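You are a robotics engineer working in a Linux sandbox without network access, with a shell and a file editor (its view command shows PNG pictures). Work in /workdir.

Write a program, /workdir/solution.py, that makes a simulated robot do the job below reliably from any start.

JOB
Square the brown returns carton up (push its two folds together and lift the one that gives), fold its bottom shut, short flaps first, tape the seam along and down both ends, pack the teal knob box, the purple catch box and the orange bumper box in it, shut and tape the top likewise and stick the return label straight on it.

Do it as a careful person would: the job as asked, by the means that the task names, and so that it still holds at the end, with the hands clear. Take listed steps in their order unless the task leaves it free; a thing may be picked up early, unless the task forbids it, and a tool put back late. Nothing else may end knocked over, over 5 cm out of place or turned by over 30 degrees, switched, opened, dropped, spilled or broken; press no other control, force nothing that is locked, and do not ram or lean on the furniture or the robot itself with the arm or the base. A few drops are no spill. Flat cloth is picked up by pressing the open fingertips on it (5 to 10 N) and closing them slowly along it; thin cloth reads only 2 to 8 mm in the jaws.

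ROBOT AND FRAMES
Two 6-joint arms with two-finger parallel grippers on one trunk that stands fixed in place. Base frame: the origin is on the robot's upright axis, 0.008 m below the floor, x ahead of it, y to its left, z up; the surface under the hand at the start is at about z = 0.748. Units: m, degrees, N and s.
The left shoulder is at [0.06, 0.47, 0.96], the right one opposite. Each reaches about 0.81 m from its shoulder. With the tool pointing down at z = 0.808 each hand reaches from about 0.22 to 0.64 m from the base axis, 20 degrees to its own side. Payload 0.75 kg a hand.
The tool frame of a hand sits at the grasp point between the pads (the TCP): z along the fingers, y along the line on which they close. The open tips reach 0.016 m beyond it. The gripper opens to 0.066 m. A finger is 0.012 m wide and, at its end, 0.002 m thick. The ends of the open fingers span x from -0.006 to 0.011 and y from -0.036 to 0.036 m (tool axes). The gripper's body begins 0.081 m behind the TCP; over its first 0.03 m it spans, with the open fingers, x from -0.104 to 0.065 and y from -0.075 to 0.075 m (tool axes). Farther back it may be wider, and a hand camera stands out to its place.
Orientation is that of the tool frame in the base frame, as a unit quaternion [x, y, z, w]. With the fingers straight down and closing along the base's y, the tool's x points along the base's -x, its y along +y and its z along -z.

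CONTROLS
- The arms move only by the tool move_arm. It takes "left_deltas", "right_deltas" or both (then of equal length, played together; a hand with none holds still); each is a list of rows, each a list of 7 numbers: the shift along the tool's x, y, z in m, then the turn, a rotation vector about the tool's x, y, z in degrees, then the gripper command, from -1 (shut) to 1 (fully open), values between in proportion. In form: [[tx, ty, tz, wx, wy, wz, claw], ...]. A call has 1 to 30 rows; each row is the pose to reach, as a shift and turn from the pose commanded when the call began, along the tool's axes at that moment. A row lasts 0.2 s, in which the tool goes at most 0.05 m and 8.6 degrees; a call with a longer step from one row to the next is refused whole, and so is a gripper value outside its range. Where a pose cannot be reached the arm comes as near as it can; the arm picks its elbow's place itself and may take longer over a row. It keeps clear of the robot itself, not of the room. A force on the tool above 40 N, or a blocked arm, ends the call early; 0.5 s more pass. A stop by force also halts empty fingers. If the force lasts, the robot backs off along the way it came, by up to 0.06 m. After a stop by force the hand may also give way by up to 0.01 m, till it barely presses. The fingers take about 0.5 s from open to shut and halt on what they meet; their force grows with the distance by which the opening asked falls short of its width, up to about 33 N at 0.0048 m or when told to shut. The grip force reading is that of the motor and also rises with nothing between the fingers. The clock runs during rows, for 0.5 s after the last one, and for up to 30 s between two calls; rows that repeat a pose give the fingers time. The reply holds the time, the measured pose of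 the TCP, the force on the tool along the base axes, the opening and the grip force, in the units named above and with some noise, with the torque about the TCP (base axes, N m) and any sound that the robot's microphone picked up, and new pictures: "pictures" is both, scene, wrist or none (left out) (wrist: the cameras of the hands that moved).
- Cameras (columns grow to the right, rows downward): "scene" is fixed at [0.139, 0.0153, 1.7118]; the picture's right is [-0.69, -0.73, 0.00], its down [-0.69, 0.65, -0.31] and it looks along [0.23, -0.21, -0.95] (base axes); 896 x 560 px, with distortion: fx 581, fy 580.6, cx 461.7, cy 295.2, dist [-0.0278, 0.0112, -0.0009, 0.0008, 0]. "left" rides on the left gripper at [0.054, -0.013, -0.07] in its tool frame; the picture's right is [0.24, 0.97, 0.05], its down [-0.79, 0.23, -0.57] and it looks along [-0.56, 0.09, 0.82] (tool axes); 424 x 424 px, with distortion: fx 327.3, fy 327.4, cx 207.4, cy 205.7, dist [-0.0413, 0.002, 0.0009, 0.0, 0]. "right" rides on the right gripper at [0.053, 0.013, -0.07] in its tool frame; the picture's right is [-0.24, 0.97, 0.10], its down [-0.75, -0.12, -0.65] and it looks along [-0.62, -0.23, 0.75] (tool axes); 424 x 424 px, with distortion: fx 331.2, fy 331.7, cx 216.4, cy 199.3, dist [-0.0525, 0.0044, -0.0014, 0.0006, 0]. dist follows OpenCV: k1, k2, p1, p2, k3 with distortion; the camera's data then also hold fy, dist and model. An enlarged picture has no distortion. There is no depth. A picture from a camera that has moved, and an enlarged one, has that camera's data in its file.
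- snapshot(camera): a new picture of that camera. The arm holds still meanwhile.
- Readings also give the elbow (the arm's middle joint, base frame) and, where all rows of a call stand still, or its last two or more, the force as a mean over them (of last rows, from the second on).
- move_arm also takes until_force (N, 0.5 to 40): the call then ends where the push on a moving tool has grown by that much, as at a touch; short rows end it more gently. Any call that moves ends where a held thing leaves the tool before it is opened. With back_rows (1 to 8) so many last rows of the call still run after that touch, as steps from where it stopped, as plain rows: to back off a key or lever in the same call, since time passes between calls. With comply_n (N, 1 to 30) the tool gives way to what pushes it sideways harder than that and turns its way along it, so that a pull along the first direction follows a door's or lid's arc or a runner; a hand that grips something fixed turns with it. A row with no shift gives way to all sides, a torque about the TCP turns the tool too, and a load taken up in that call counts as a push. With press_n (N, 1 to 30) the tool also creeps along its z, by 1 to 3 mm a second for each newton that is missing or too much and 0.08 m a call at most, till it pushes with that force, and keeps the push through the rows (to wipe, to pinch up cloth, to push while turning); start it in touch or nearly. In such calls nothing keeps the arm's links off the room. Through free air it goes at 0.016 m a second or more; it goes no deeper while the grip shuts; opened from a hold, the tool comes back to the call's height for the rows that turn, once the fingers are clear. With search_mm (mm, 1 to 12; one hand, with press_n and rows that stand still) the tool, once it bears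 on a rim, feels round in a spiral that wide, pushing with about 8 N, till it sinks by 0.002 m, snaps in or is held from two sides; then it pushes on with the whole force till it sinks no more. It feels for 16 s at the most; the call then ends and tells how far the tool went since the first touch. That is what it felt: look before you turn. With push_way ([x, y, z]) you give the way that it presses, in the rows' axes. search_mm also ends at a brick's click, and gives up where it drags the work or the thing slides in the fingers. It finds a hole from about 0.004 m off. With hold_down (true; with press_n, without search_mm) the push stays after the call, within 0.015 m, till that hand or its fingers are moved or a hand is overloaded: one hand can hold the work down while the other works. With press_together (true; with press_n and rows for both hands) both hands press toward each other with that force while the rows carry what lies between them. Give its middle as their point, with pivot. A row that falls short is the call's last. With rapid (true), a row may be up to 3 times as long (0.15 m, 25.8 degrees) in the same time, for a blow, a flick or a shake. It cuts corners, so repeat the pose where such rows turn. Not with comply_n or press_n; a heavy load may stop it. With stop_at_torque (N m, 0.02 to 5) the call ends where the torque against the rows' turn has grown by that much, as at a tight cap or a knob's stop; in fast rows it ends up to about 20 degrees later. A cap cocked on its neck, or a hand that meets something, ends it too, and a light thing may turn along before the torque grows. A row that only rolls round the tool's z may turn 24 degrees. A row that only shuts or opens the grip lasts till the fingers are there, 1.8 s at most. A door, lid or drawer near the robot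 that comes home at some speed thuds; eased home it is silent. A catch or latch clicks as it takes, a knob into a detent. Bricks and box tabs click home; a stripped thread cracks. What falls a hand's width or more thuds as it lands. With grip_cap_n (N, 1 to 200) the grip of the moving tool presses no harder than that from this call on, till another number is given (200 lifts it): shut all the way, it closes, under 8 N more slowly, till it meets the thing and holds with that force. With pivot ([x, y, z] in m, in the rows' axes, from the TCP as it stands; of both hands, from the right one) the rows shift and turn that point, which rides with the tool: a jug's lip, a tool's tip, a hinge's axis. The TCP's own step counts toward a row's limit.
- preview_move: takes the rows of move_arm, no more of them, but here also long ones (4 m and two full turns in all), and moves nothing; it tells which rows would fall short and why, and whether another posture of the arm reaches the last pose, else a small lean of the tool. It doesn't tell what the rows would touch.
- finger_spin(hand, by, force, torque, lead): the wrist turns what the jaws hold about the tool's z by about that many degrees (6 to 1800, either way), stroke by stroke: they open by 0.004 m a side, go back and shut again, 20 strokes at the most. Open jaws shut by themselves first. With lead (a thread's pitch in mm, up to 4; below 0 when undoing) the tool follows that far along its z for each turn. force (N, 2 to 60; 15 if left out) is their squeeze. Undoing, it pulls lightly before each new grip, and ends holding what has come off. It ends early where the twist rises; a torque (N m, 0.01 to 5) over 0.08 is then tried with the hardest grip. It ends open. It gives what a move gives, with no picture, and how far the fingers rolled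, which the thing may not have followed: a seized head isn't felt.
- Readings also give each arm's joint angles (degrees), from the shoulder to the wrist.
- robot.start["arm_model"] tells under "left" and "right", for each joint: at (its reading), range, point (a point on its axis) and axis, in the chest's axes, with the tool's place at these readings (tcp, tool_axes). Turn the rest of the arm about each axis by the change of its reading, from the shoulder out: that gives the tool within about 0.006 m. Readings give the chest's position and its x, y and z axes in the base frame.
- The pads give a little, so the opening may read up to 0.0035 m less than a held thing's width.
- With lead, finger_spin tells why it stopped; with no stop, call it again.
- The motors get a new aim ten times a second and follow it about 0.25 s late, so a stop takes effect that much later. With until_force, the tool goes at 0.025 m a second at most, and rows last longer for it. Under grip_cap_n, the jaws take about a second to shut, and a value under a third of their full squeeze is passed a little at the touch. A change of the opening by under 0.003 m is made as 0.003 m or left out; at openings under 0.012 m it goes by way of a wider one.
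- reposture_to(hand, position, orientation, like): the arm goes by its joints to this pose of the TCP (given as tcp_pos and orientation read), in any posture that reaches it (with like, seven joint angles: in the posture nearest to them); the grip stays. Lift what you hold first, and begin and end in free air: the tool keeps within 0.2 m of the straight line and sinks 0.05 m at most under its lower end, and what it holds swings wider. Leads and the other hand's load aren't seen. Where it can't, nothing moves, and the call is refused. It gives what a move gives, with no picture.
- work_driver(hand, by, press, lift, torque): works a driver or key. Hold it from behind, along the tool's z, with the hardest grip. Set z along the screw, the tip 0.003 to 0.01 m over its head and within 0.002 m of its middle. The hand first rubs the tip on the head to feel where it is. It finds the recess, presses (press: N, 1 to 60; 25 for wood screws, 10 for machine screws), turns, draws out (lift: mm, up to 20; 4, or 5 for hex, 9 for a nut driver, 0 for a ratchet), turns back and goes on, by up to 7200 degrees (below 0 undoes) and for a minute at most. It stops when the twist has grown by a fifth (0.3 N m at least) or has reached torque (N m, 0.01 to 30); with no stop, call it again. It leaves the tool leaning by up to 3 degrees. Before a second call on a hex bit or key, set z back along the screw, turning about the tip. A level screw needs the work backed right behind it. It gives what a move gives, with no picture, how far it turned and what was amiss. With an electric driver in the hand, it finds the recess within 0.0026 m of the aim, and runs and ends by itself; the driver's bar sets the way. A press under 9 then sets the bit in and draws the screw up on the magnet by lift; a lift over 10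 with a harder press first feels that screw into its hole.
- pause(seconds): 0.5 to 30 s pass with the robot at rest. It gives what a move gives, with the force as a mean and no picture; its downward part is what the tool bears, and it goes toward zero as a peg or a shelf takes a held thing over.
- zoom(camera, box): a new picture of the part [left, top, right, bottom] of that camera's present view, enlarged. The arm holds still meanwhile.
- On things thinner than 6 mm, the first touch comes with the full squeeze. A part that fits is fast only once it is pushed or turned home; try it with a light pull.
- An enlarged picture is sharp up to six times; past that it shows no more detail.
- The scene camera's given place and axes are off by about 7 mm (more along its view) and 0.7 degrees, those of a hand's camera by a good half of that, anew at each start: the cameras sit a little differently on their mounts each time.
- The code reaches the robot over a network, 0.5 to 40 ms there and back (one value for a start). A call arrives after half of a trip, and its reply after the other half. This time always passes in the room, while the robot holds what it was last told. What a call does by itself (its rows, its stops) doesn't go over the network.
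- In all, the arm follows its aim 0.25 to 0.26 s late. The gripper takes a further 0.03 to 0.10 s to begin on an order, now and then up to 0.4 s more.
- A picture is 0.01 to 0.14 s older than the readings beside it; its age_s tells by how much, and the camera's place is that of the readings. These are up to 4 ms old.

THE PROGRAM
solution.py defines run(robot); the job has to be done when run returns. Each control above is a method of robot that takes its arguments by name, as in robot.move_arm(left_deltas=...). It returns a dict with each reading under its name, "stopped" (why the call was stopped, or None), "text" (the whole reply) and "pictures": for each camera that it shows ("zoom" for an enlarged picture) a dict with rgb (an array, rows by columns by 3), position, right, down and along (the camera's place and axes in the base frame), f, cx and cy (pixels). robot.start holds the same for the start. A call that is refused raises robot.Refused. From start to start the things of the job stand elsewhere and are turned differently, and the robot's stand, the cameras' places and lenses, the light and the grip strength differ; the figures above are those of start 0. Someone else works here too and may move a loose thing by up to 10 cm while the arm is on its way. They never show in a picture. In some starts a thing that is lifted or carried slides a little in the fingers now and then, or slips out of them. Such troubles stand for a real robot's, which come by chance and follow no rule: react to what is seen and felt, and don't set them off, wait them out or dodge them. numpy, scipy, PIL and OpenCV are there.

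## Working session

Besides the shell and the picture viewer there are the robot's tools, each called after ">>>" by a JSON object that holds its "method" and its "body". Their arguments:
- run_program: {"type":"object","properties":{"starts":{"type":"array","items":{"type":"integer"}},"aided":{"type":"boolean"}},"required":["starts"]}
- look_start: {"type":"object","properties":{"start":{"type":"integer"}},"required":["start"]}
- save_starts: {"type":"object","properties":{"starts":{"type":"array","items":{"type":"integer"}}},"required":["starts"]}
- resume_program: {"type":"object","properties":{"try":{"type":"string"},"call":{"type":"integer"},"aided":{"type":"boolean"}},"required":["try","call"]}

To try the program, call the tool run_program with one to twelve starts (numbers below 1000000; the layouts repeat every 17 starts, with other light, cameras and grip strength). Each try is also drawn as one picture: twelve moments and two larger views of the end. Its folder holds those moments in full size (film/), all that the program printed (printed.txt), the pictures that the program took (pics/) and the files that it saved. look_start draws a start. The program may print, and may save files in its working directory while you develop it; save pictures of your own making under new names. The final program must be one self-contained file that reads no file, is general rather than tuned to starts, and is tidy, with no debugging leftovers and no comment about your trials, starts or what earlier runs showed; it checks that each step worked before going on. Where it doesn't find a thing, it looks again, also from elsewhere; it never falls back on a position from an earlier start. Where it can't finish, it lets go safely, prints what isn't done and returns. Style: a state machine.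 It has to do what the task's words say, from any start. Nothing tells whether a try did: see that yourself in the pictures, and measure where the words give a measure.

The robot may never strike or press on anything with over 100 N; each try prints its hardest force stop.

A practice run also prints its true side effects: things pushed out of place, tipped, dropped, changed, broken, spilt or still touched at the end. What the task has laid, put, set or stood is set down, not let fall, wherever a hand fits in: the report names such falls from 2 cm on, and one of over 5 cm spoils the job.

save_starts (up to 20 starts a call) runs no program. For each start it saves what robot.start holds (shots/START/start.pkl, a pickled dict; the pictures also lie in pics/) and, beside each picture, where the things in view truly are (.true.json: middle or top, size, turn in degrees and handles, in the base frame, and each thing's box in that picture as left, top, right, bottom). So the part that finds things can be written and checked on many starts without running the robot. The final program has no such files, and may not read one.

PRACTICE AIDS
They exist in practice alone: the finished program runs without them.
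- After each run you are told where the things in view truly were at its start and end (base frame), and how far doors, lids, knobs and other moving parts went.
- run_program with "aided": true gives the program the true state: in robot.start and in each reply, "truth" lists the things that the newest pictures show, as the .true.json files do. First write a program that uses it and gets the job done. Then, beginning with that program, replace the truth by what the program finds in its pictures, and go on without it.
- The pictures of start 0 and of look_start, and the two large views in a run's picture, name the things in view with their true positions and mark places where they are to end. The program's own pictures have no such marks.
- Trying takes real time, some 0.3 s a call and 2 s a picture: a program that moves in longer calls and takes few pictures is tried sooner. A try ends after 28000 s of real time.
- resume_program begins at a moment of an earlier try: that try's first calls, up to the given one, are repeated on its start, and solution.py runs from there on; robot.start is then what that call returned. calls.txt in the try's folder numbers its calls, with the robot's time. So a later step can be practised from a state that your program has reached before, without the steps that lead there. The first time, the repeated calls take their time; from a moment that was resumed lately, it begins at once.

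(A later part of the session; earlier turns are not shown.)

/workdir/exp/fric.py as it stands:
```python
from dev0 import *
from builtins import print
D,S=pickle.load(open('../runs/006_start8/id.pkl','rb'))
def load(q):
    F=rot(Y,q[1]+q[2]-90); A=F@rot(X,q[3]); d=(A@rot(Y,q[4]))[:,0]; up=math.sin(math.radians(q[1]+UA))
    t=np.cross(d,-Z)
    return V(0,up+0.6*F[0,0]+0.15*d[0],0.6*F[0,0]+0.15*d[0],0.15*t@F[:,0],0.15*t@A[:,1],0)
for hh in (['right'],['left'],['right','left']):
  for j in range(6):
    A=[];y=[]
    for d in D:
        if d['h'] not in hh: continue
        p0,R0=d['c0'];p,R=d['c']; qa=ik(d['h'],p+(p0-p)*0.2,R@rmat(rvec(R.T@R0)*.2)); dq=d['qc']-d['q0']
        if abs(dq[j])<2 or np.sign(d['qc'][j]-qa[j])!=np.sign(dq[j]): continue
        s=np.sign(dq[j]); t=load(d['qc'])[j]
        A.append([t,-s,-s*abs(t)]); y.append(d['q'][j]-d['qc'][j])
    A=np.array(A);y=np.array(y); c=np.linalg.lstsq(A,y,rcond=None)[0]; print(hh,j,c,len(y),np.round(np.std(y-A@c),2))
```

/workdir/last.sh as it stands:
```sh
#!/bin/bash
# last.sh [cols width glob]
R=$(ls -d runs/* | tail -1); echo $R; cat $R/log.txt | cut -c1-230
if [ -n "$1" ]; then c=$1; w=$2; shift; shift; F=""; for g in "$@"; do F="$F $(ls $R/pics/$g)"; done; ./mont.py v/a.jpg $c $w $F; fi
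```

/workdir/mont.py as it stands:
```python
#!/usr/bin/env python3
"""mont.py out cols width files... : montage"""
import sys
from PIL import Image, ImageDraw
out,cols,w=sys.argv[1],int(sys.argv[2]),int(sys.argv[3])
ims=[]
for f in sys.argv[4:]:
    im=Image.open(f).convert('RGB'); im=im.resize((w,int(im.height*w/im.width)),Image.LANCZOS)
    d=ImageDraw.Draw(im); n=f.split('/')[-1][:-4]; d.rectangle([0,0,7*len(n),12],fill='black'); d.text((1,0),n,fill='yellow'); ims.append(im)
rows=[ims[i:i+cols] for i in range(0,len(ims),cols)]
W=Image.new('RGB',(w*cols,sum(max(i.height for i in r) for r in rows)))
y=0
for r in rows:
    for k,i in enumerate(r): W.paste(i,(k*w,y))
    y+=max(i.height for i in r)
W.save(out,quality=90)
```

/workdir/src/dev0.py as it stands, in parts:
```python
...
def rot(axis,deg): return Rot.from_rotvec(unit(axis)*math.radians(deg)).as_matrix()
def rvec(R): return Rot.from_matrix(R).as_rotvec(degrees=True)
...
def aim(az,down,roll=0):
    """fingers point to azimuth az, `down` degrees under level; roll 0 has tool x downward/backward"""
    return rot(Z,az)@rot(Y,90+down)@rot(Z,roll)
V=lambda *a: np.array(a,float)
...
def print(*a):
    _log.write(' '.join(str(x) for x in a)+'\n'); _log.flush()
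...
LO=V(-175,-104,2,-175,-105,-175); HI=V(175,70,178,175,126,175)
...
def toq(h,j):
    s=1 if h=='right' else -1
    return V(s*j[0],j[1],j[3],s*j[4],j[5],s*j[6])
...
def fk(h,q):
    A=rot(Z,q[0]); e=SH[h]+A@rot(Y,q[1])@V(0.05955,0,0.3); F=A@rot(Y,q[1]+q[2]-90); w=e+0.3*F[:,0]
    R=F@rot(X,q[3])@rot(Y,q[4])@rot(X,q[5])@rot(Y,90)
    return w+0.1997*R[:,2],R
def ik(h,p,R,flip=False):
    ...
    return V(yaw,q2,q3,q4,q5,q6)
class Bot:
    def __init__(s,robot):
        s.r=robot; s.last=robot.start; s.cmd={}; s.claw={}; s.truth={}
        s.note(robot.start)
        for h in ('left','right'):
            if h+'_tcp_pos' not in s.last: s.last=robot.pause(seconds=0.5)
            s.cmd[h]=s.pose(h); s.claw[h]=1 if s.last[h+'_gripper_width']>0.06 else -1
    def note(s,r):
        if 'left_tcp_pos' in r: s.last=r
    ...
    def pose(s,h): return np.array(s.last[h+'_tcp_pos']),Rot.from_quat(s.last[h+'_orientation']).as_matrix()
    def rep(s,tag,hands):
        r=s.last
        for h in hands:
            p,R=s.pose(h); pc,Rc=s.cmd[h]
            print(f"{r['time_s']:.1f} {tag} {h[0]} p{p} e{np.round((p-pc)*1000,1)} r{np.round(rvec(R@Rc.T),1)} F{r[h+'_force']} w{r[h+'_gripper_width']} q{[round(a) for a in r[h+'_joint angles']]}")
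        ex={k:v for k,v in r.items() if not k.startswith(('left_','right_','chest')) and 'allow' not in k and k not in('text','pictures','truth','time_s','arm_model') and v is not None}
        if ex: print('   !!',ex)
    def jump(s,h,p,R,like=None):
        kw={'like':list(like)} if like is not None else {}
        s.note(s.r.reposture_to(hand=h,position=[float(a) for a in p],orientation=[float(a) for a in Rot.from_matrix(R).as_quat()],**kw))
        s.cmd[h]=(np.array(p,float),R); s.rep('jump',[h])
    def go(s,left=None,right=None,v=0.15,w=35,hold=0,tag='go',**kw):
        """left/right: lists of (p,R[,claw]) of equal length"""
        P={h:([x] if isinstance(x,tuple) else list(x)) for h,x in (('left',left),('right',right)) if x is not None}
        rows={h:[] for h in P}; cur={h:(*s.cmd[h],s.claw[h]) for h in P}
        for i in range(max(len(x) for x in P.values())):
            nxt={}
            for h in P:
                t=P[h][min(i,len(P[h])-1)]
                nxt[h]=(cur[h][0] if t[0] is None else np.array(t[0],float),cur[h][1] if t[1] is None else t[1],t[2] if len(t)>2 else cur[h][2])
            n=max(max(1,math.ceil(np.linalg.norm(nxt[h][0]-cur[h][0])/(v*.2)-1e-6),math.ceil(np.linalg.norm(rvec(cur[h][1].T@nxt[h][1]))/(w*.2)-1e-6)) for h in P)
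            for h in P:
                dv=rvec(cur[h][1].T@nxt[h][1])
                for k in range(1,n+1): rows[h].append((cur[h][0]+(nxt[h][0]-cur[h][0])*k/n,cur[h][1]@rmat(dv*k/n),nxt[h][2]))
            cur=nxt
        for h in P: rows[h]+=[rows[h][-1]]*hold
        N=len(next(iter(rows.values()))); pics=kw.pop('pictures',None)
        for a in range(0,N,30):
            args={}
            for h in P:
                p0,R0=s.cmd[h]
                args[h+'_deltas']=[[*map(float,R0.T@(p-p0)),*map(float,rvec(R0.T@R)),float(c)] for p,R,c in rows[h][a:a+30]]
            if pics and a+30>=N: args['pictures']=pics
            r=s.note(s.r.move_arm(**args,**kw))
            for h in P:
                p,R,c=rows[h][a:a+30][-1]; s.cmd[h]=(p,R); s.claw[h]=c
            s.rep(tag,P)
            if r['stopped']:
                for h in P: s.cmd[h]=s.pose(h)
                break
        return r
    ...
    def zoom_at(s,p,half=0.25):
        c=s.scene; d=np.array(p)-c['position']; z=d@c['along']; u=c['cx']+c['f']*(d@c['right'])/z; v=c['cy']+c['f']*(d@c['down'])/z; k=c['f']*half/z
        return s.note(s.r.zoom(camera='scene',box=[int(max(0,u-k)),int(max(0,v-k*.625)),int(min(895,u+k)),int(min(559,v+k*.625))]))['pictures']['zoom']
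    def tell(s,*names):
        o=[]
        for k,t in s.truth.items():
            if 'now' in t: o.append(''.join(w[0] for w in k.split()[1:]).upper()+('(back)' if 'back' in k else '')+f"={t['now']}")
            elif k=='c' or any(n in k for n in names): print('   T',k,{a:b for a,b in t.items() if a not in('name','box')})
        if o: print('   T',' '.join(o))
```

View /workdir/v/a.jpg

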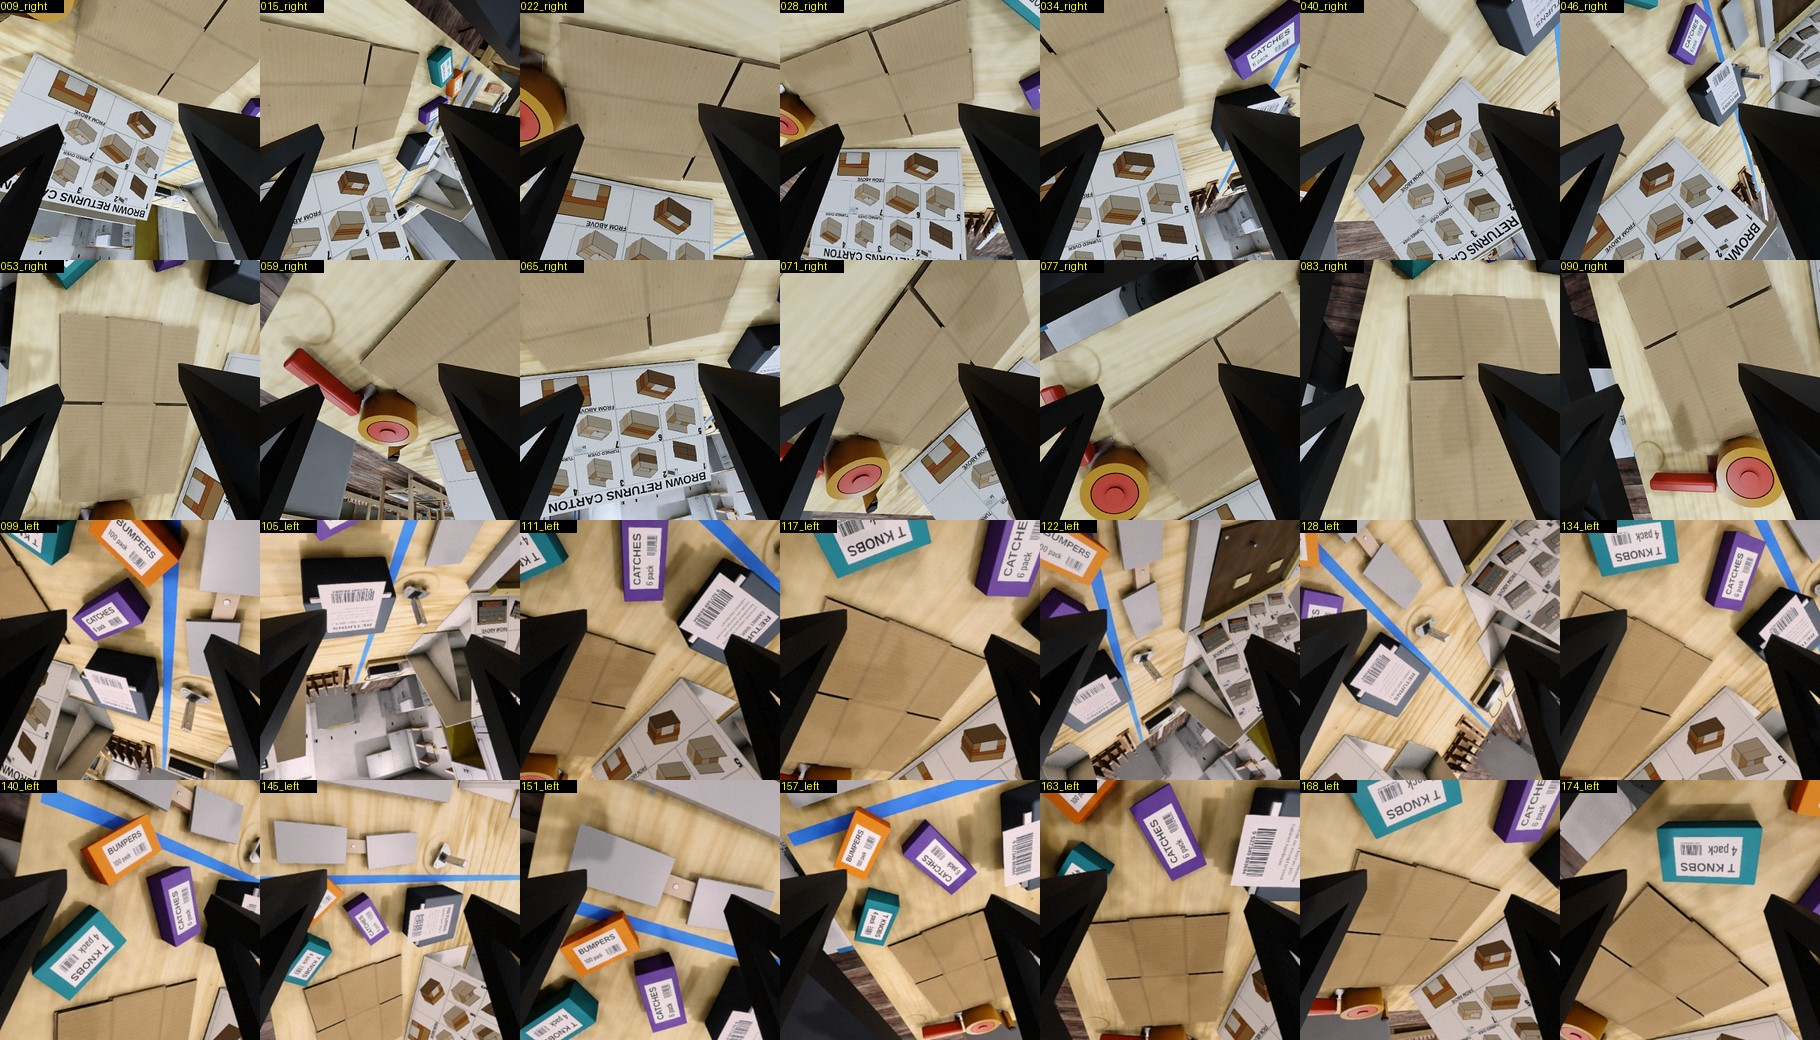

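```bash
cd /workdir/src; python3 - < ../exp/fric.py; cat > ../exp/ba.py <<'EOF'
from dev0 import *
from builtins import print
from scipy.optimize import least_squares
import scipy.sparse as sp
D,S=pickle.load(open('../runs/006_start8/id.pkl','rb')); zt=0.749
def KD(c): return np.array([[c['f'],0,c['cx']],[0,c.get('fy',c['f']),c['cy']],[0,0,1]]),np.array(c.get('dist',np.zeros(5)),float)
def RC(c):
    M=np.column_stack([c['right'],c['down'],c['along']]); u,_,v=np.linalg.svd(M); return u@v
def proj(c,P):
    K,d=KD(c); q=(P-c['position'])@RC(c); z=np.maximum(q[...,2],1e-3); x=q[...,0]/z;y=q[...,1]/z; r=np.minimum(x*x+y*y,2); k=1+d[0]*r+d[1]*r*r
    return np.stack([K[0,0]*(x*k+2*d[2]*x*y+d[3]*(r+2*x*x))+K[0,2],K[1,1]*(y*k+d[2]*(r+2*y*y)+2*d[3]*x*y)+K[1,2]],-1)
gx,gy=np.meshgrid(np.arange(0.15,1.0,0.001),np.arange(-0.65,0.65,0.001)); G=np.stack([gx,gy,gx*0+zt+0.02],-1)
sift=cv2.SIFT_create(contrastThreshold=0.01); F=[]
for h,r,c,_ in S:
    uv=proj(c,G).astype(np.float32); g=cv2.cvtColor(c['rgb'],cv2.COLOR_RGB2GRAY); o=cv2.remap(g,uv[...,0],uv[...,1],cv2.INTER_LINEAR)
    m=cv2.erode(cv2.remap(np.full_like(g,255),uv[...,0],uv[...,1],cv2.INTER_NEAREST),np.ones((9,9),np.uint8))
    k,d=sift.detectAndCompute(o,m); P=np.array([[0.15+a.pt[0]*.001,-0.65+a.pt[1]*.001,zt+0.02] for a in k]); q=(P-c['position'])@RC(c)
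    F.append((P,q[:,:2]/q[:,2:],d,np.array([a.angle for a in k])))
par={}
def find(a):
    while par.setdefault(a,a)!=a: a=par[a]
    return a
bf=cv2.BFMatcher()
for i in range(1,len(S)):
  for j in range(max(i+1,4),len(S)):
    m=[(a.queryIdx,a.trainIdx) for a,b in bf.knnMatch(F[i][2],F[j][2],k=2) if a.distance<0.7*b.distance]
    m=np.array([(a,b) for a,b in m if np.linalg.norm(F[i][0][a]-F[j][0][b])<0.25 and abs((F[i][3][a]-F[j][3][b]+180)%360-180)<20])
    if len(m)<12: continue
    E,ok=cv2.findEssentialMat(F[i][1][m[:,0]],F[j][1][m[:,1]],np.eye(3),cv2.RANSAC,0.999,0.003)
    if ok.sum()<10: continue
    for a,b in m[ok[:,0]>0]: par[find((i,a))]=find((j,b))
T={}
for a in list(par): T.setdefault(find(a),[]).append(a)
T=[t for t in T.values() if len({i for i,_ in t})==len(t)>=3]
obs=[(n,0 if i<4 else i-3,*F[i][1][a]) for n,t in enumerate(T) for i,a in t]
P0=np.array([F[min(t)[0]][0][min(t)[1]] for t in T])
pickle.dump((obs,P0),open('/tmp/obs.pkl','wb')); print(len(T),np.bincount([o[1] for o in obs]))
obs=np.array(obs); pi=obs[:,0].astype(int); ci=obs[:,1].astype(int); C=[S[0]]+S[4:]; n=len(C)
R0=np.array([RC(c[2]) for c in C]); p0=np.array([c[2]['position'] for c in C])
sig=np.tile([.01]*3+[.05]*3,(n,1)); sig[0]=[.002]*3+[.004]*3
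def res(a,P):
    R=R0@Rot.from_rotvec(a[:,3:]).as_matrix(); q=np.einsum('ni,nij->nj',P[pi]-p0[ci]-a[ci,:3],R[ci]); return (q[:,:2]/q[:,2:]-obs[:,2:])*np.where(ci==0,1500,500)[:,None]
a=np.zeros((n,6)); P=P0.copy(); N=len(obs)
from scipy.sparse.linalg import spsolve
for it,sc in enumerate([100,100,50,50,30,20,10,10,5,5,3,3,2,2,1,1,1,1,1,1]):
    r=res(a,P); w=1/np.sqrt(1+(r**2).sum(1)/sc**2); I=[];J=[];W=[]
    for k in range(9):
        if k<6: a2=a.copy();a2[:,k]+=1e-6; d=(res(a2,P)-r)/1e-6; col=ci*6+k
        else: P2=P.copy();P2[:,k-6]+=1e-6; d=(res(a,P2)-r)/1e-6; col=n*6+pi*3+k-6
        I+=[np.arange(N)*2,np.arange(N)*2+1];J+=[col,col];W+=[d[:,0]*w,d[:,1]*w]
    Jm=sp.csr_matrix((np.concatenate(W),(np.concatenate(I),np.concatenate(J))),shape=(2*N,n*6+P.size))
    pr=np.concatenate([1/sig.ravel()**2,np.full(P.size,30.)]); x=np.concatenate([a.ravel(),P.ravel()*0])
    dx=spsolve((Jm.T@Jm+sp.diags(pr)).tocsc(),-Jm.T@(r*w[:,None]).ravel()-pr*x)*(0.5 if it<3 else 1); a+=dx[:n*6].reshape(n,6); P+=dx[n*6:].reshape(-1,3)
e=np.linalg.norm(res(a,P),axis=1); print('med',np.median(e),'scene',a[0,:3]*1000,np.degrees(a[0,3:]))
print('z hist',np.histogram(P[:,2],np.arange(0.73,0.8,0.004))[0])
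out=[]
for k in range(1,n):
    h,r,c,_=C[k]; p=np.array(r[h+'_tcp_pos']); R=Rot.from_quat(r[h+'_orientation']).as_matrix(); dR=R0[k]@Rot.from_rotvec(a[k,3:]).as_matrix()@R0[k].T
    dp=p0[k]+a[k,:3]+dR@(p-p0[k])-p; out.append((h,toq(h,r[h+'_joint angles']),p+dp,dR@R,(e[ci==k]<2).sum()))
    print(h[0],(e[ci==k]<2).sum(),'dp',np.round(dp*1000),'dr',np.round(rvec(dR),1),'tool',np.round(R.T@dp*1000),np.round(R.T@rvec(dR),1),np.round(out[-1][1]))
pickle.dump(out,open('/tmp/true.pkl','wb'))
EOF
time python3 - < ../exp/ba.py
```

```text
['right'] 0 [0.    0.126 0.   ] 34 0.15
['right'] 1 [0.964 0.151 0.622] 42 0.18
['right'] 2 [0.62  0.294 0.335] 47 0.19
['right'] 3 [ 3.369  0.288 -0.775] 42 0.25
['right'] 4 [ 2.741  0.343 -1.008] 44 0.23
['right'] 5 [0.    0.169 0.   ] 46 0.29
['left'] 0 [0.    0.131 0.   ] 38 0.15
['left'] 1 [0.922 0.107 0.631] 41 0.18
['left'] 2 [ 0.825 -0.191  1.112] 47 0.28
['left'] 3 [ 3.374  0.33  -0.922] 41 0.22
['left'] 4 [ 0.96   0.391 -0.906] 40 0.22
['left'] 5 [0.    0.208 0.   ] 45 0.25
['right', 'left'] 0 [0.    0.129 0.   ] 72 0.17
['right', 'left'] 1 [0.94  0.147 0.606] 83 0.18
['right', 'left'] 2 [0.713 0.123 0.59 ] 94 0.25
['right', 'left'] 3 [ 3.334  0.305 -0.748] 83 0.24
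['right', 'left'] 4 [ 2.32   0.382 -1.493] 84 0.23
['right', 'left'] 5 [0.    0.188 0.   ] 91 0.27
861 [646 162 115  77 150 178 151 203 115  19 113  77  29  62  58 127  89 197 138  74 131 223 157 161 125 168 135 120  79]
med 0.36506776509616906 scene [1.334 0.428 0.578] [0.38  0.051 0.227]
z hist [  2   1   1   5  55 163  38 115  80  11   7   4   7  34 128  11   5]
r 145 dp [-8.  4. -4.] dr [ 0.4 -0.2  3.1] tool [4. 9. 1.] [-1.3 -0.7 -2.8] [ 33.  -7. 100.  -3.  67.  -6.]
r 108 dp [-6.  6.  4.] dr [ 2.1 -3.   1.2] tool [2. 9. 1.] [-0.8 -2.1 -3.1] [ 11.  -4. 119.  44.  71. -37.]
r 72 dp [-8.  5. -3.] dr [1.4 0.3 2.6] tool [6. 8. 3.] [-1.7 -0.2 -2.4] [ 38.   1. 117.  -0.  54.  11.]
r 139 dp [-2.  3. -3.] dr [0.  2.  3.5] tool [3. 4. 2.] [-0.9  1.6 -3.6] [ 66.  25.  67. -16.  87.  68.]
r 163 dp [-1.  3. -0.] dr [-0.3  0.2  2.7] tool [1. 3. 1.] [-0.7  0.8 -2.5] [ 61.  22.  86. -16.  50.  67.]
r 138 dp [ 3.  1. -0.] dr [-0.9  0.7  2.8] tool [-1.  2.  2.] [ 0.2  1.2 -2.8] [ 58.  24.  75. -22.  59. 104.]
r 177 dp [2. 2. 4.] dr [ 0.3 -1.7  2.1] tool [-1.  5. -1.] [-0.9  0.1 -2.5] [51. 11. 88. 14. 44. 64.]
r 103 dp [ 3. -1. -0.] dr [ 0.8 -0.4  2.9] tool [-2.  2.  0.] [ 0.   1.4 -2.6] [ 52.  17.  86.   4.  55. 119.]
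r 18 dp [-5. -1. -5.] dr [0.9 2.  2.8] tool [ 5. -3.  4.] [-0.5  1.9 -2.9] [ 52.   3. 119. -20.  62.  95.]
r 102 dp [-3.  4. -1.] dr [-0.6 -0.   2.3] tool [3. 4. 1.] [-0.6  0.4 -2.2] [ 48.   2. 109. -16.  41.  48.]
r 65 dp [-0.  2. -1.] dr [-0.2 -0.7  2. ] tool [1. 1. 1.] [-0.5  0.3 -2. ] [ 48. -12. 138.  -3.  25.  81.]
r 27 dp [-4.  8. -1.] dr [ 2.5 -0.9  2.4] tool [5. 6. 4.] [-1.7  0.4 -3.1] [ 27.   0. 112.  22.  75.  37.]
r 58 dp [ 4. -0. -1.] dr [ 0.6 -2.9  0.6] tool [-2.  3.  1.] [-1.8  0.2 -2.5] [ 31.   1. 135.  71.  38.  48.]
r 53 dp [ 2. -2. -2.] dr [ 2.1 -1.   2.6] tool [-2.  2.  1.] [ 0.4  1.9 -2.9] [ 24.  11.  92.  24.  71. 117.]
l 117 dp [ 3. -0.  2.] dr [-0.5  1.3  1.1] tool [-4.  0. -1.] [ 0.3  0.7 -1.6] [-28. -13. 138. -24.  33.   7.]
l 79 dp [4. 4. 2.] dr [-0.3  0.3  1.5] tool [-3.  4.  2.] [-0.5  0.7 -1.3] [-60.  18.  96.  43.  70. -73.]
l 182 dp [-1. -2. -0.] dr [-0.3  1.   1.4] tool [-1. -1.  0.] [ 1.   0.3 -1.4] [-45.  18.  83.   9.  73.  22.]
l 132 dp [-1. -1. -1.] dr [0.  0.9 1.5] tool [-1. -1.  0.] [ 0.8  0.6 -1.5] [-58.  25.  82.   8.  70.   7.]
l 64 dp [3. 4. 1.] dr [-0.  -0.2  1.4] tool [-2.  4.  3.] [-0.3  0.7 -1.1] [-66.  12. 104.  34.  89. -58.]
l 122 dp [ 2.  2. -1.] dr [-0.3  0.1  1.4] tool [-0.  1.  3.] [ 0.6  0.7 -1.1] [-58.  19.  79.  38. 101.  -8.]
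l 202 dp [ 0.  0. -1.] dr [0.1 0.5 1.4] tool [ 0. -0.  1.] [ 0.5  0.8 -1.2] [-65.  28.  69.  19.  91. -10.]
l 149 dp [-1.  2. -2.] dr [-0.   0.2  1.6] tool [ 1. -1.  3.] [ 0.8  0.6 -1.3] [-70.  18. 102.  30.  81.   3.]
l 152 dp [-1. -0. -2.] dr [-0.6  0.8  1.3] tool [-1. -2.  1.] [ 1.  -0.1 -1.3] [-46. -21. 117.  27.  73.  43.]
l 119 dp [-2.  0. -1.] dr [-0.1  0.5  1.6] tool [ 0. -2.  0.] [ 0.9  0.1 -1.4] [-37.   4. 116.  16.  69.  39.]
l 156 dp [-4. -2.  0.] dr [-0.4  1.4  1.4] tool [-3. -3. -0.] [ 1.  -0.8 -1.5] [-33.   4. 102.  -1.  67.  85.]
l 128 dp [-3. -2.  0.] dr [-0.1  1.2  1.3] tool [-3. -3. -0.] [ 1.1 -0.2 -1.3] [-38.  20.  82.   1.  76.  60.]
l 108 dp [-0. -0. -1.] dr [-0.1  1.   1.7] tool [-0. -0.  1.] [ 0.6  0.8 -1.7] [-67.  12. 102.  22.  54.  -9.]
l 70 dp [-0. -1.  0.] dr [0.2 1.2 1.5] tool [-1. -1. -0.] [ 0.7  0.7 -1.7] [-53.  16. 100. -10.  61.   4.]
real	0m20.131s
user	0m24.462s
sys	0m0.802s
```

```bash
cd /workdir; python3 - <<'EOF'
s=open('src/dev0.py').read()
s=s.replace("class Bot:",'''def load(q):
    F=rot(Y,q[1]+q[2]-90); A=F@rot(X,q[3]); d=(A@rot(Y,q[4]))[:,0]; up=math.sin(math.radians(q[1]+UA)); t=np.cross(d,-Z)
    return V(0,up+0.6*F[0,0]+0.15*d[0],0.6*F[0,0]+0.15*d[0],0.15*t@F[:,0],0.15*t@A[:,1],0)
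def lead(q,s):
    t=load(q); return -V(0,.94,.66,3.3,2.3,0)*t+s*(V(.13,.15,.25,.27,.3,.19)+V(0,.61,.42,0,0,0)*abs(t))
class Bot:
    def comp(s,h,p,R):
        q=ik(h,p,R,s.q[h][4]<0)
        if q is None: print('UNREACH',h,p); return p,R
        if (q<LO).any() or (q>HI).any(): print('LIMIT',h,q)
        s.dir[h]=np.clip(s.dir[h]+(q-s.q[h])/0.3,-1,1); s.q[h]=q
        return fk(h,q+lead(q,s.dir[h]))
    def sync(s,h,pose):
        s.cmd[h]=s.raw[h]=pose; s.q[h]=toq(h,s.last[h+'_joint angles']); s.dir[h]=np.zeros(6)
    def save(s,name): pickle.dump((s.cmd,s.raw,s.q,s.dir,s.claw,s.scene),open(name+'.pkl','wb')); print('SAVED',name,s.last['time_s'])
    def load(s,path): s.cmd,s.raw,s.q,s.dir,s.claw,s.scene=pickle.loads(path)''')
s=s.replace("s.truth={}\n","s.truth={}; s.raw={}; s.q={}; s.dir={}; s.quiet=False\n")
s=s.replace("s.cmd[h]=s.pose(h); s.claw","s.sync(h,s.pose(h)); s.claw")
s=s.replace("s.cmd[h]=(np.array(p,float),R); s.rep","s.sync(h,(np.array(p,float),R)); s.rep")
s=s.replace('''                p0,R0=s.cmd[h]
''','''                p0,R0=s.raw[h]; part=[(*s.comp(h,p,R),c) for p,R,c in rows[h][a:a+30]]; s.raw[h]=part[-1][:2]
''').replace("for p,R,c in rows[h][a:a+30]]\n            if pics","for p,R,c in part]\n            if pics")
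s=s.replace("for h in P: s.cmd[h]=s.pose(h)","for h in P: s.sync(h,s.pose(h))")
s=s.replace("'arm_model') and","'arm_model','stops so far') and")
s=s.replace("        for h in hands:\n            p,R=s.pose(h); pc","        for h in ([] if s.quiet else hands):\n            p,R=s.pose(h); pc")
s=s.replace('''e{np.round((p-pc)*1000,1)} r{np.round(rvec(R@Rc.T),1)} F{r[h+'_force']} w{r[h+'_gripper_width']} q{[round(a) for a in r[h+'_joint angles']]}"''','''e{np.round((p-pc)*1000).astype(int)} r{np.linalg.norm(rvec(R@Rc.T)):.1f} F{np.round(r[h+'_force']).astype(int)} w{r[h+'_gripper_width']*1000:.0f}"''')
s=s.replace("print('   T',k,{a:b for a,b in t.items() if a not in('name','box')})","o.append(f\"{k} {t.get('centre')} y{t.get('yaw')} t{t.get('tilt')}\")")
s=s.replace("''.join(w[0] for w in k.split()[1:]).upper()+('(back)' if 'back' in k else '')+f\"={t['now']}\"","''.join(w[0] for w in k.split()[1:3]).upper()+f\"={t['now']:.0f}\"")
open('src/dev0.py','w').write(s)
EOF
cat > mk.sh <<'EOF'
#!/bin/bash
# mk.sh exp.py [state.pkl]
cat src/dev0.py > solution.py
if [ -n "$2" ]; then python3 -c "
import pickle,sys
d=list(pickle.load(open('$2','rb'))); d[5]={k:v for k,v in d[5].items() if k!='rgb'}
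print('STATE=',repr(pickle.dumps(d)))" >> solution.py; fi
cat $1 >> solution.py
EOF
cat > exp/e2.py <<'EOF'
def run(robot):
    b=Bot(robot); b.scene=robot.start['pictures']['scene']; zt=0.743; b.quiet=True
    Rb=aim(38,90)
    b.go(left=[(V(0.381,0.179,zt+0.1),Rb,1),(V(0.381,0.179,zt+0.028),Rb,1)],hold=1)
    b.go(left=(None,None,-1),hold=3,grip_cap_n=12)
    b.go(left=[(V(0.381,0.179,zt+0.1),Rb),(V(0.345,0.275,zt+0.1),aim(0,90)),(V(0.345,0.275,zt+0.029),aim(0,90))],hold=1)
    b.go(left=(None,None,1),hold=2,grip_cap_n=200)
    c=V(0.443,0.002,zt); u=rot(Z,-88)@X; m=c+0.075*u
    b.go(left=(V(0.345,0.275,zt+0.15),aim(0,90)),right=(m+0.06*Z,aim(0,90),1))
    b.go(right=(m+0.019*Z,aim(0,90),1),v=0.05,hold=2)
    sh=V(-0.08,-0.03,0)
    b.go(right=(m+0.019*Z+sh,aim(0,90),1),v=0.08,hold=1)
    b.go(right=(m+0.1*Z+sh,aim(0,90),1))
    b.go(right=(V(0.36,-0.31,zt+0.12),aim(92,60,90),-0.4),pictures='scene'); b.tell('gun'); b.quiet=False
    t=b.truth['c']; c=V(*t['centre'][:2],zt); az=t['yaw']; u=rot(Z,az)@X; A=c-0.11*u; C=c+0.26*u; B=c+0.11*u
    RL=aim(az,38,0); RR=aim(az+180,52,90)
    tl=lambda p: p-0.016*RL[:,2]
    tr=lambda p,R=RR: p-0.016*R[:,2]-0.0115*R[:,1]*np.sign(-R[2,1])
    b.go(left=(tl(A-0.02*u+0.08*Z),RL,1),right=(tr(C+0.02*u+0.08*Z),RR,-0.4))
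    b.go(left=(tl(A-0.015*u+0.008*Z),RL,1),right=(tr(C+0.012*u+0.003*Z),RR,-0.4),v=0.06,hold=2)
    b.go(left=(tl(A-0.002*u+0.006*Z),RL,1),right=(tr(C-0.008*u+0.003*Z),RR,-0.4),v=0.03,hold=2,pictures='both'); b.tell()
    b.zoom_at(m+sh,0.3); b.save('s1')
    for ths in ([5,10,15,20],[30,40,50],[60,70,80,90]):
        b.go(right=[(tr(B+(0.141-t*0.0001)*(math.cos(math.radians(t))*u+math.sin(math.radians(t))*Z)-0.003*u),RR) for t in ths],v=0.05,hold=1,pictures='wrist')
        b.zoom_at(m+sh,0.3); b.tell()
    p,R=b.cmd['right']; b.save('s2')
    b.go(right=(p+0.1*u+0.05*Z,RR),v=0.05,hold=3)
    b.zoom_at(m+sh,0.3); b.tell()
    robot.pause(seconds=5)
    b.zoom_at(m+sh,0.3); b.tell(); b.save('s3')
EOF
./mk.sh exp/e2.py
```

```text
(no output)
```

>>> {"method": "run_program", "body": {"starts": [2], "aided": true}}

```text
start 2: the program ran to its end; ended at 44 s after 23 calls; force stops 2, the hardest at 49 N; side effects: w return label is still touched; picture: runs/007_start2/film.png
truly, at the start (base frame, m): brown returns carton middle [0.443, 0.002, 0.745], turned -88.0 degrees; teal knob box middle [0.247, 0.131, 0.761], turned -127.0 degrees; brown returns carton inside top [0.398, 0.0, 0.822], turned -88.0 degrees; purple catch box middle [0.381, 0.179, 0.76], turned -142.0 degrees; orange bumper box middle [0.232, 0.265, 0.758], turned 21.0 degrees; return label middle [0.503, 0.23, 0.818], turned -66.0 degrees; door panel middle [0.395, 0.372, 0.758], turned 7.0 degrees; brown returns carton back bottom flap middle [0.359, -0.151, 0.754], turned to 0.0 degrees (shut 90.0, open 0.0); label feeder middle [0.527, 0.24, 0.781], turned -66.0 degrees; press-in hinge middle [0.521, 0.408, 0.779], turned -41.0 degrees; brown returns carton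 front bottom flap middle [0.354, -0.001, 0.745], turned to 0.0 degrees (shut 90.0, open 0.0); brown returns carton back wall middle [0.448, -0.148, 0.754], turned to 178.0 degrees (shut 90.0, open 0.0); brown returns carton left bottom flap middle [0.357, 0.034, 0.752], turned to 0.0 degrees (shut 90.0, open 0.0); door panel middle [0.252, 0.357, 0.758], turned 10.0 degrees; plain stile middle [0.342, 0.469, 0.753], turned -172.0 degrees; brown returns carton left wall middle [0.441, 0.037, 0.752], turned to 2.0 degrees (shut 90.0, open 0.0)
truly, at the end (base frame, m): brown returns carton middle [0.435, -0.004, 0.745], turned -90.0 degrees; teal knob box middle [0.247, 0.131, 0.761], turned -127.0 degrees; brown returns carton inside top [0.391, -0.004, 0.822], turned -90.0 degrees; purple catch box middle [0.346, 0.277, 0.76], turned -180.0 degrees; orange bumper box middle [0.232, 0.265, 0.758], turned 21.0 degrees; return label middle [0.503, 0.23, 0.819], turned -66.0 degrees; brown returns carton left wall middle [0.435, 0.031, 0.752], turned to 2.0 degrees (shut 90.0, open 0.0); brown returns carton left top flap middle [0.52, 0.031, 0.752], turned to 0.0 degrees (shut 90.0, open 0.0); brown returns carton left bottom flap middle [0.35, 0.031, 0.752], turned to 0.0 degrees (shut 90.0, open 0.0); label feeder middle [0.527, 0.24, 0.781], turned -66.0 degrees; brown returns carton front top flap middle [0.524, -0.004, 0.745], turned to 0.0 degrees (shut 90.0, open 0.0); brown returns carton front bottom flap middle [0.346, -0.004, 0.745], turned to 0.0 degrees (shut 90.0, open 0.0); brown returns carton back wall middle [0.435, -0.154, 0.754], turned to 178.0 degrees (shut 90.0, open 0.0); brown returns carton back bottom flap middle [0.347, -0.154, 0.754],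 turned to 0.4 degrees (shut 90.0, open 0.0); brown returns carton back top flap middle [0.524, -0.154, 0.754], turned to 0.0 degrees (shut 90.0, open 0.0); door panel middle [0.395, 0.372, 0.758], turned 7.0 degrees
truly, parts that move: brown returns carton back bottom flap turns from 90 (shut) to 0 (open) degrees: 0 at the start, 0 to 0.4 on the way, 0.4 at the end; brown returns carton front bottom flap turns from 90 (shut) to 0 (open) degrees: 0 at the start, 0 to 0 on the way, 0 at the end; brown returns carton back wall turns from 90 (shut) to 0 (open) degrees: 178 at the start, 178 to 178 on the way, 178 at the end; brown returns carton left bottom flap turns from 90 (shut) to 0 (open) degrees: 0 at the start, 0 to 0 on the way, 0 at the end; brown returns carton left wall turns from 90 (shut) to 0 (open) degrees: 2 at the start, 2 to 2 on the way, 2 at the end; brown returns carton left top flap turns from 90 (shut) to 0 (open) degrees: 0 at the start, 0 to 0 on the way, 0 at the end; brown returns carton front top flap turns from 90 (shut) to 0 (open) degrees: 0 at the start, 0 to 0 on the way, 0 at the end; brown returns carton back top flap turns from 90 (shut) to 0 (open) degrees: 0 at the start, 0 to 0 on the way, 0 at the end
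```

```bash
cd /workdir; ./last.sh 3 500 '*_zoom.png'
```

```text
runs/007_start2
   T c [0.435, -0.004, 0.745] y-90.0 t0 BB=0 red tape gun [0.47, -0.429, 0.772] y14.0 t0 BW=178 BT=0 LB=0
23.1 go l p[0.437 0.135 0.839] e[ 2 -4  6] r0.9 F[-8  3  3] w66
23.1 go r p[ 0.437 -0.28   0.849] e[2 4 6] r1.3 F[-8  0  3] w19
24.9 go l p[0.447 0.132 0.812] e[12 -2 51] r3.9 F[-2  1  3] w65
24.9 go r p[ 0.437 -0.276  0.792] e[ 2  1 27] r1.0 F[ 6  2 -6] w19
   !! {'stopped': 'stopped in row 7 (left hand): the force on the tool passed its limit at 49 N (the readings are from after the stop); the commanded pose is now the measured one', 'stopped in row 7 (left hand)': 'the force on the
26.6 go l p[0.451 0.127 0.813] e[16  6 54] r4.5 F[2 0 1] w66
26.6 go r p[ 0.441 -0.267  0.789] e[  6 -10  24] r1.6 F[ 1  1 -4] w19
   !! {'stopped': 'stopped in row 7 (left hand): the force on the tool passed its limit at 40 N (the readings are from after the stop); the commanded pose is now the measured one', 'stopped in row 7 (left hand)': 'the force on the
   T c [0.435, -0.004, 0.745] y-90.0 t0 RW=2 LW=2 BW=178 RT=-0 RB=-0 LT=0 BT=0 LB=0 BB=0
SAVED s1 26.6
29.2 go r p[ 0.439 -0.242  0.822] e[ 4  0 11] r1.1 F[ 0  1 -6] w19
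   T c [0.435, -0.004, 0.745] y-90.0 t0 RW=2 BW=178 LW=2 LT=0 BT=0 BB=0 LB=0 FT=0 FB=0
31.8 go r p[ 0.437 -0.199  0.877] e[ 2  0 11] r1.3 F[ 0  0 -6] w19
   T c [0.435, -0.004, 0.745] y-90.0 t0 LW=2 BW=178 LT=0 LB=0 BB=0 BT=0 FT=0 FB=0
34.9 go r p[ 0.437 -0.113  0.906] e[ 2 -1 12] r1.2 F[-7 -5  1] w19
   T c [0.435, -0.004, 0.745] y-90.0 t0 LW=2 LT=0 LB=0 BW=178 FT=0 FB=0 BT=0 BB=0
SAVED s2 34.9
38.5 go r p[ 0.435 -0.214  0.954] e[ 0 -2  9] r1.0 F[ 8  3 -2] w19
   T c [0.435, -0.004, 0.745] y-90.0 t0 LW=2 LT=0 LB=0 FT=0 FB=0 BW=178 BB=0 BT=0
   T c [0.435, -0.004, 0.745] y-90.0 t0 LW=2 LT=0 LB=0 FT=0 FB=0 BW=178 BB=0 BT=0
SAVED s3 38.5
```

View /workdir/v/a.jpg

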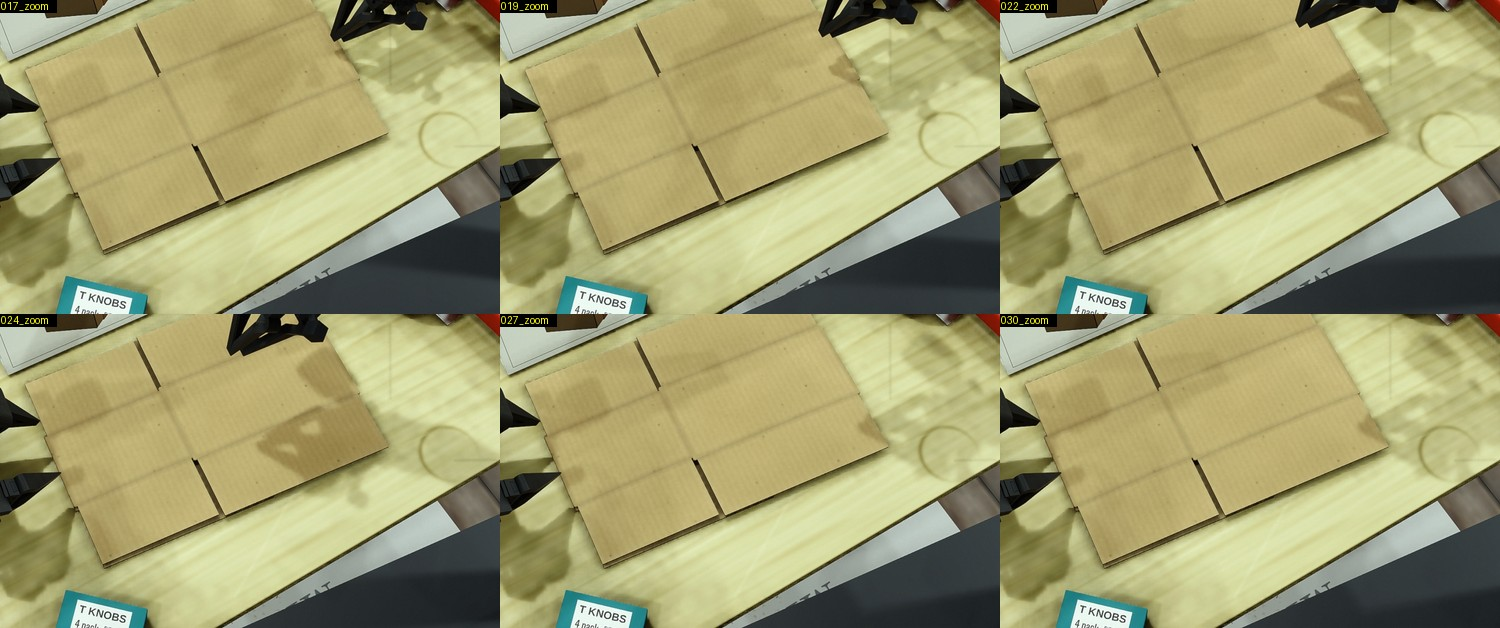

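```bash
cd /workdir; sed -i "s|    Rb=aim(38,90)|    Rb=aim(38,90); b.jump('left',*b.pose('left')); b.jump('right',*b.pose('right'))|; s/0.019\*Z/0.017*Z/g" exp/e2.py; ./mk.sh exp/e2.py
```

```text
(no output)
```

>>> {"method": "run_program", "body": {"starts": [2], "aided": true}}

```text
start 2: the program ran to its end; ended at 44 s after 25 calls; force stops 0; side effects: w carton right is still touched; w return label is still touched; picture: runs/008_start2/film.png
truly, at the start (base frame, m): brown returns carton middle [0.443, 0.002, 0.745], turned -88.0 degrees; teal knob box middle [0.247, 0.131, 0.761], turned -127.0 degrees; brown returns carton inside top [0.398, 0.0, 0.822], turned -88.0 degrees; purple catch box middle [0.381, 0.179, 0.76], turned -142.0 degrees; orange bumper box middle [0.232, 0.265, 0.758], turned 21.0 degrees; return label middle [0.503, 0.23, 0.818], turned -66.0 degrees; door panel middle [0.395, 0.372, 0.758], turned 7.0 degrees; brown returns carton back bottom flap middle [0.359, -0.151, 0.754], turned to 0.0 degrees (shut 90.0, open 0.0); label feeder middle [0.527, 0.24, 0.781], turned -66.0 degrees; press-in hinge middle [0.521, 0.408, 0.779], turned -41.0 degrees; brown returns carton front bottom flap middle [0.354, -0.001, 0.745], turned to 0.0 degrees (shut 90.0, open 0.0); brown returns carton back wall middle [0.448, -0.148, 0.754], turned to 178.0 degrees (shut 90.0, open 0.0); brown returns carton left bottom flap middle [0.357, 0.034, 0.752], turned to 0.0 degrees (shut 90.0, open 0.0); door panel middle [0.252, 0.357, 0.758], turned 10.0 degrees; plain stile middle [0.342, 0.469, 0.753], turned -172.0 degrees; brown returns carton left wall middle [0.441, 0.037, 0.752], turned to 2.0 degrees (shut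 90.0, open 0.0)
truly, at the end (base frame, m): brown returns carton middle [0.389, -0.099, 0.804], turned -83.0 degrees; teal knob box middle [0.247, 0.131, 0.761], turned -127.0 degrees; brown returns carton inside top [0.34, -0.064, 0.869], turned -83.0 degrees; purple catch box middle [0.344, 0.28, 0.76], turned -180.0 degrees; orange bumper box middle [0.232, 0.265, 0.758], turned 21.0 degrees; return label middle [0.504, 0.231, 0.819], turned -66.0 degrees; brown returns carton right wall middle [0.408, -0.253, 0.906], turned to 2.0 degrees (shut 90.0, open 0.0); brown returns carton back wall middle [0.404, -0.22, 0.893], turned to 178.0 degrees (shut 90.0, open 0.0); brown returns carton right top flap middle [0.492, -0.242, 0.906], turned to -0.0 degrees (shut 90.0, open 0.0); brown returns carton right bottom flap middle [0.324, -0.263, 0.906], turned to -0.0 degrees (shut 90.0, open 0.0); brown returns carton back top flap middle [0.492, -0.209, 0.893], turned to 0.0 degrees (shut 90.0, open 0.0); brown returns carton back bottom flap middle [0.316, -0.231, 0.893], turned to 0.0 degrees (shut 90.0, open 0.0); brown returns carton left wall middle [0.385, -0.067, 0.791], turned to 2.0 degrees (shut 90.0, open 0.0); brown returns carton left top flap middle [0.469, -0.056, 0.791], turned to -1.1 degrees (shut 90.0, open 0.0); label feeder middle [0.527, 0.24, 0.781], turned -66.0 degrees; brown returns carton left bottom flap middle [0.301, -0.077, 0.791], turned to 0.0 degrees (shut 90.0, open 0.0)
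truly, parts that move: brown returns carton back bottom flap turns from 90 (shut) to 0 (open) degrees: 0 at the start, 0 to 0 on the way, 0 at the end; brown returns carton front bottom flap turns from 90 (shut) to 0 (open) degrees: 0 at the start, 0 to 0 on the way, 0 at the end; brown returns carton back wall turns from 90 (shut) to 0 (open) degrees: 178 at the start, 178 to 178 on the way, 178 at the end; brown returns carton left bottom flap turns from 90 (shut) to 0 (open) degrees: 0 at the start, 0 to 0 on the way, 0 at the end; brown returns carton left wall turns from 90 (shut) to 0 (open) degrees: 2 at the start, 2 to 2 on the way, 2 at the end; brown returns carton left top flap turns from 90 (shut) to 0 (open) degrees: 0 at the start, -1.1 to 0 on the way, -1.1 at the end; brown returns carton front top flap turns from 90 (shut) to 0 (open) degrees: 0 at the start, 0 to 1.3 on the way, 1 at the end; brown returns carton back top flap turns from 90 (shut) to 0 (open) degrees: 0 at the start, 0 to 0 on the way, 0 at the end
```

```bash
cd /workdir; ./last.sh 3 500 '*_zoom.png'
```

```text
runs/008_start2
   T c [0.382, -0.025, 0.745] y-91.0 t0 BW=178 BB=0 red tape gun [0.47, -0.429, 0.772] y14.0 t0 BT=0 LW=2
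24.0 go l p[0.382 0.117 0.832] e[-2 -1 -1] r0.2 F[-6  3  4] w66
24.0 go r p[ 0.375 -0.306  0.841] e[-2  0 -2] r0.5 F[-7  1  1] w20
26.3 go l p[0.383 0.112 0.761] e[-1 -1  0] r0.4 F[-6  4  5] w66
26.3 go r p[ 0.377 -0.298  0.764] e[ 0 -1 -2] r0.4 F[-4 -2  4] w20
28.0 go l p[0.39  0.106 0.761] e[6 6 2] r0.9 F[-10  12  11] w65
28.0 go r p[ 0.378 -0.281  0.764] e[ 1 -4 -2] r0.8 F[-6 -5  4] w20
   T c [0.384, -0.02, 0.745] y-91.0 t0 RW=2 LW=2 BW=178 RB=-0 RT=-0 LT=0 LB=0 BB=0 BT=0 FT=0
SAVED s1 28.0
30.4 go r p[ 0.382 -0.273  0.811] e[  4 -10   1] r1.1 F[ 0 -7 -7] w20
   T c [0.384, -0.02, 0.76] y-91.0 t8 RW=2 LW=2 BW=178 RB=-0 RT=-0 LT=0 LB=0 BB=0 BT=0 FT=0
33.0 go r p[ 0.397 -0.255  0.867] e[ 19 -34   0] r3.9 F[ -4 -22   1] w21
   T c [0.389, -0.018, 0.778] y-89.0 t18 RW=2 LW=2 BW=178 RT=-0 RB=-0 LT=0 LB=0 BT=0 BB=0 FT=0
35.0 go r p[ 0.42  -0.224  0.899] e[ 40 -91   4] r6.0 F[ 1 -1  1] w24
   !! {'stopped': 'stopped in row 8 (right hand): the arm was blocked; the commanded pose is now the measured one', 'stopped in row 8 (right hand)': 'the arm was blocked; the commanded pose is now the measured one'}
   T c [0.395, -0.014, 0.793] y-85.0 t25 RW=2 BW=178 LW=2 RT=-0 BT=0 LT=-1 LB=0 BB=0 FT=1 FB=0
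SAVED s2 35.0
38.1 go r p[ 0.419 -0.295  0.941] e[ 1 28 -8] r2.5 F[0 0 0] w20
   !! {'stopped': 'stopped in row 9 (right hand): the held thing left the tool; the commanded pose is now the measured one', 'stopped in row 9 (right hand)': 'the held thing left the tool; the commanded pose is now the measured on
   T c [0.389, -0.099, 0.804] y-83.0 t33 RW=2 BW=178 RT=0 BT=0 BB=0 LW=2 LT=-1 LB=0 FT=1
   T c [0.389, -0.099, 0.804] y-83.0 t33 RW=2 BW=178 RT=-0 BT=0 BB=0 LW=2 LT=-1 LB=0 FT=1
SAVED s3 38.1
```

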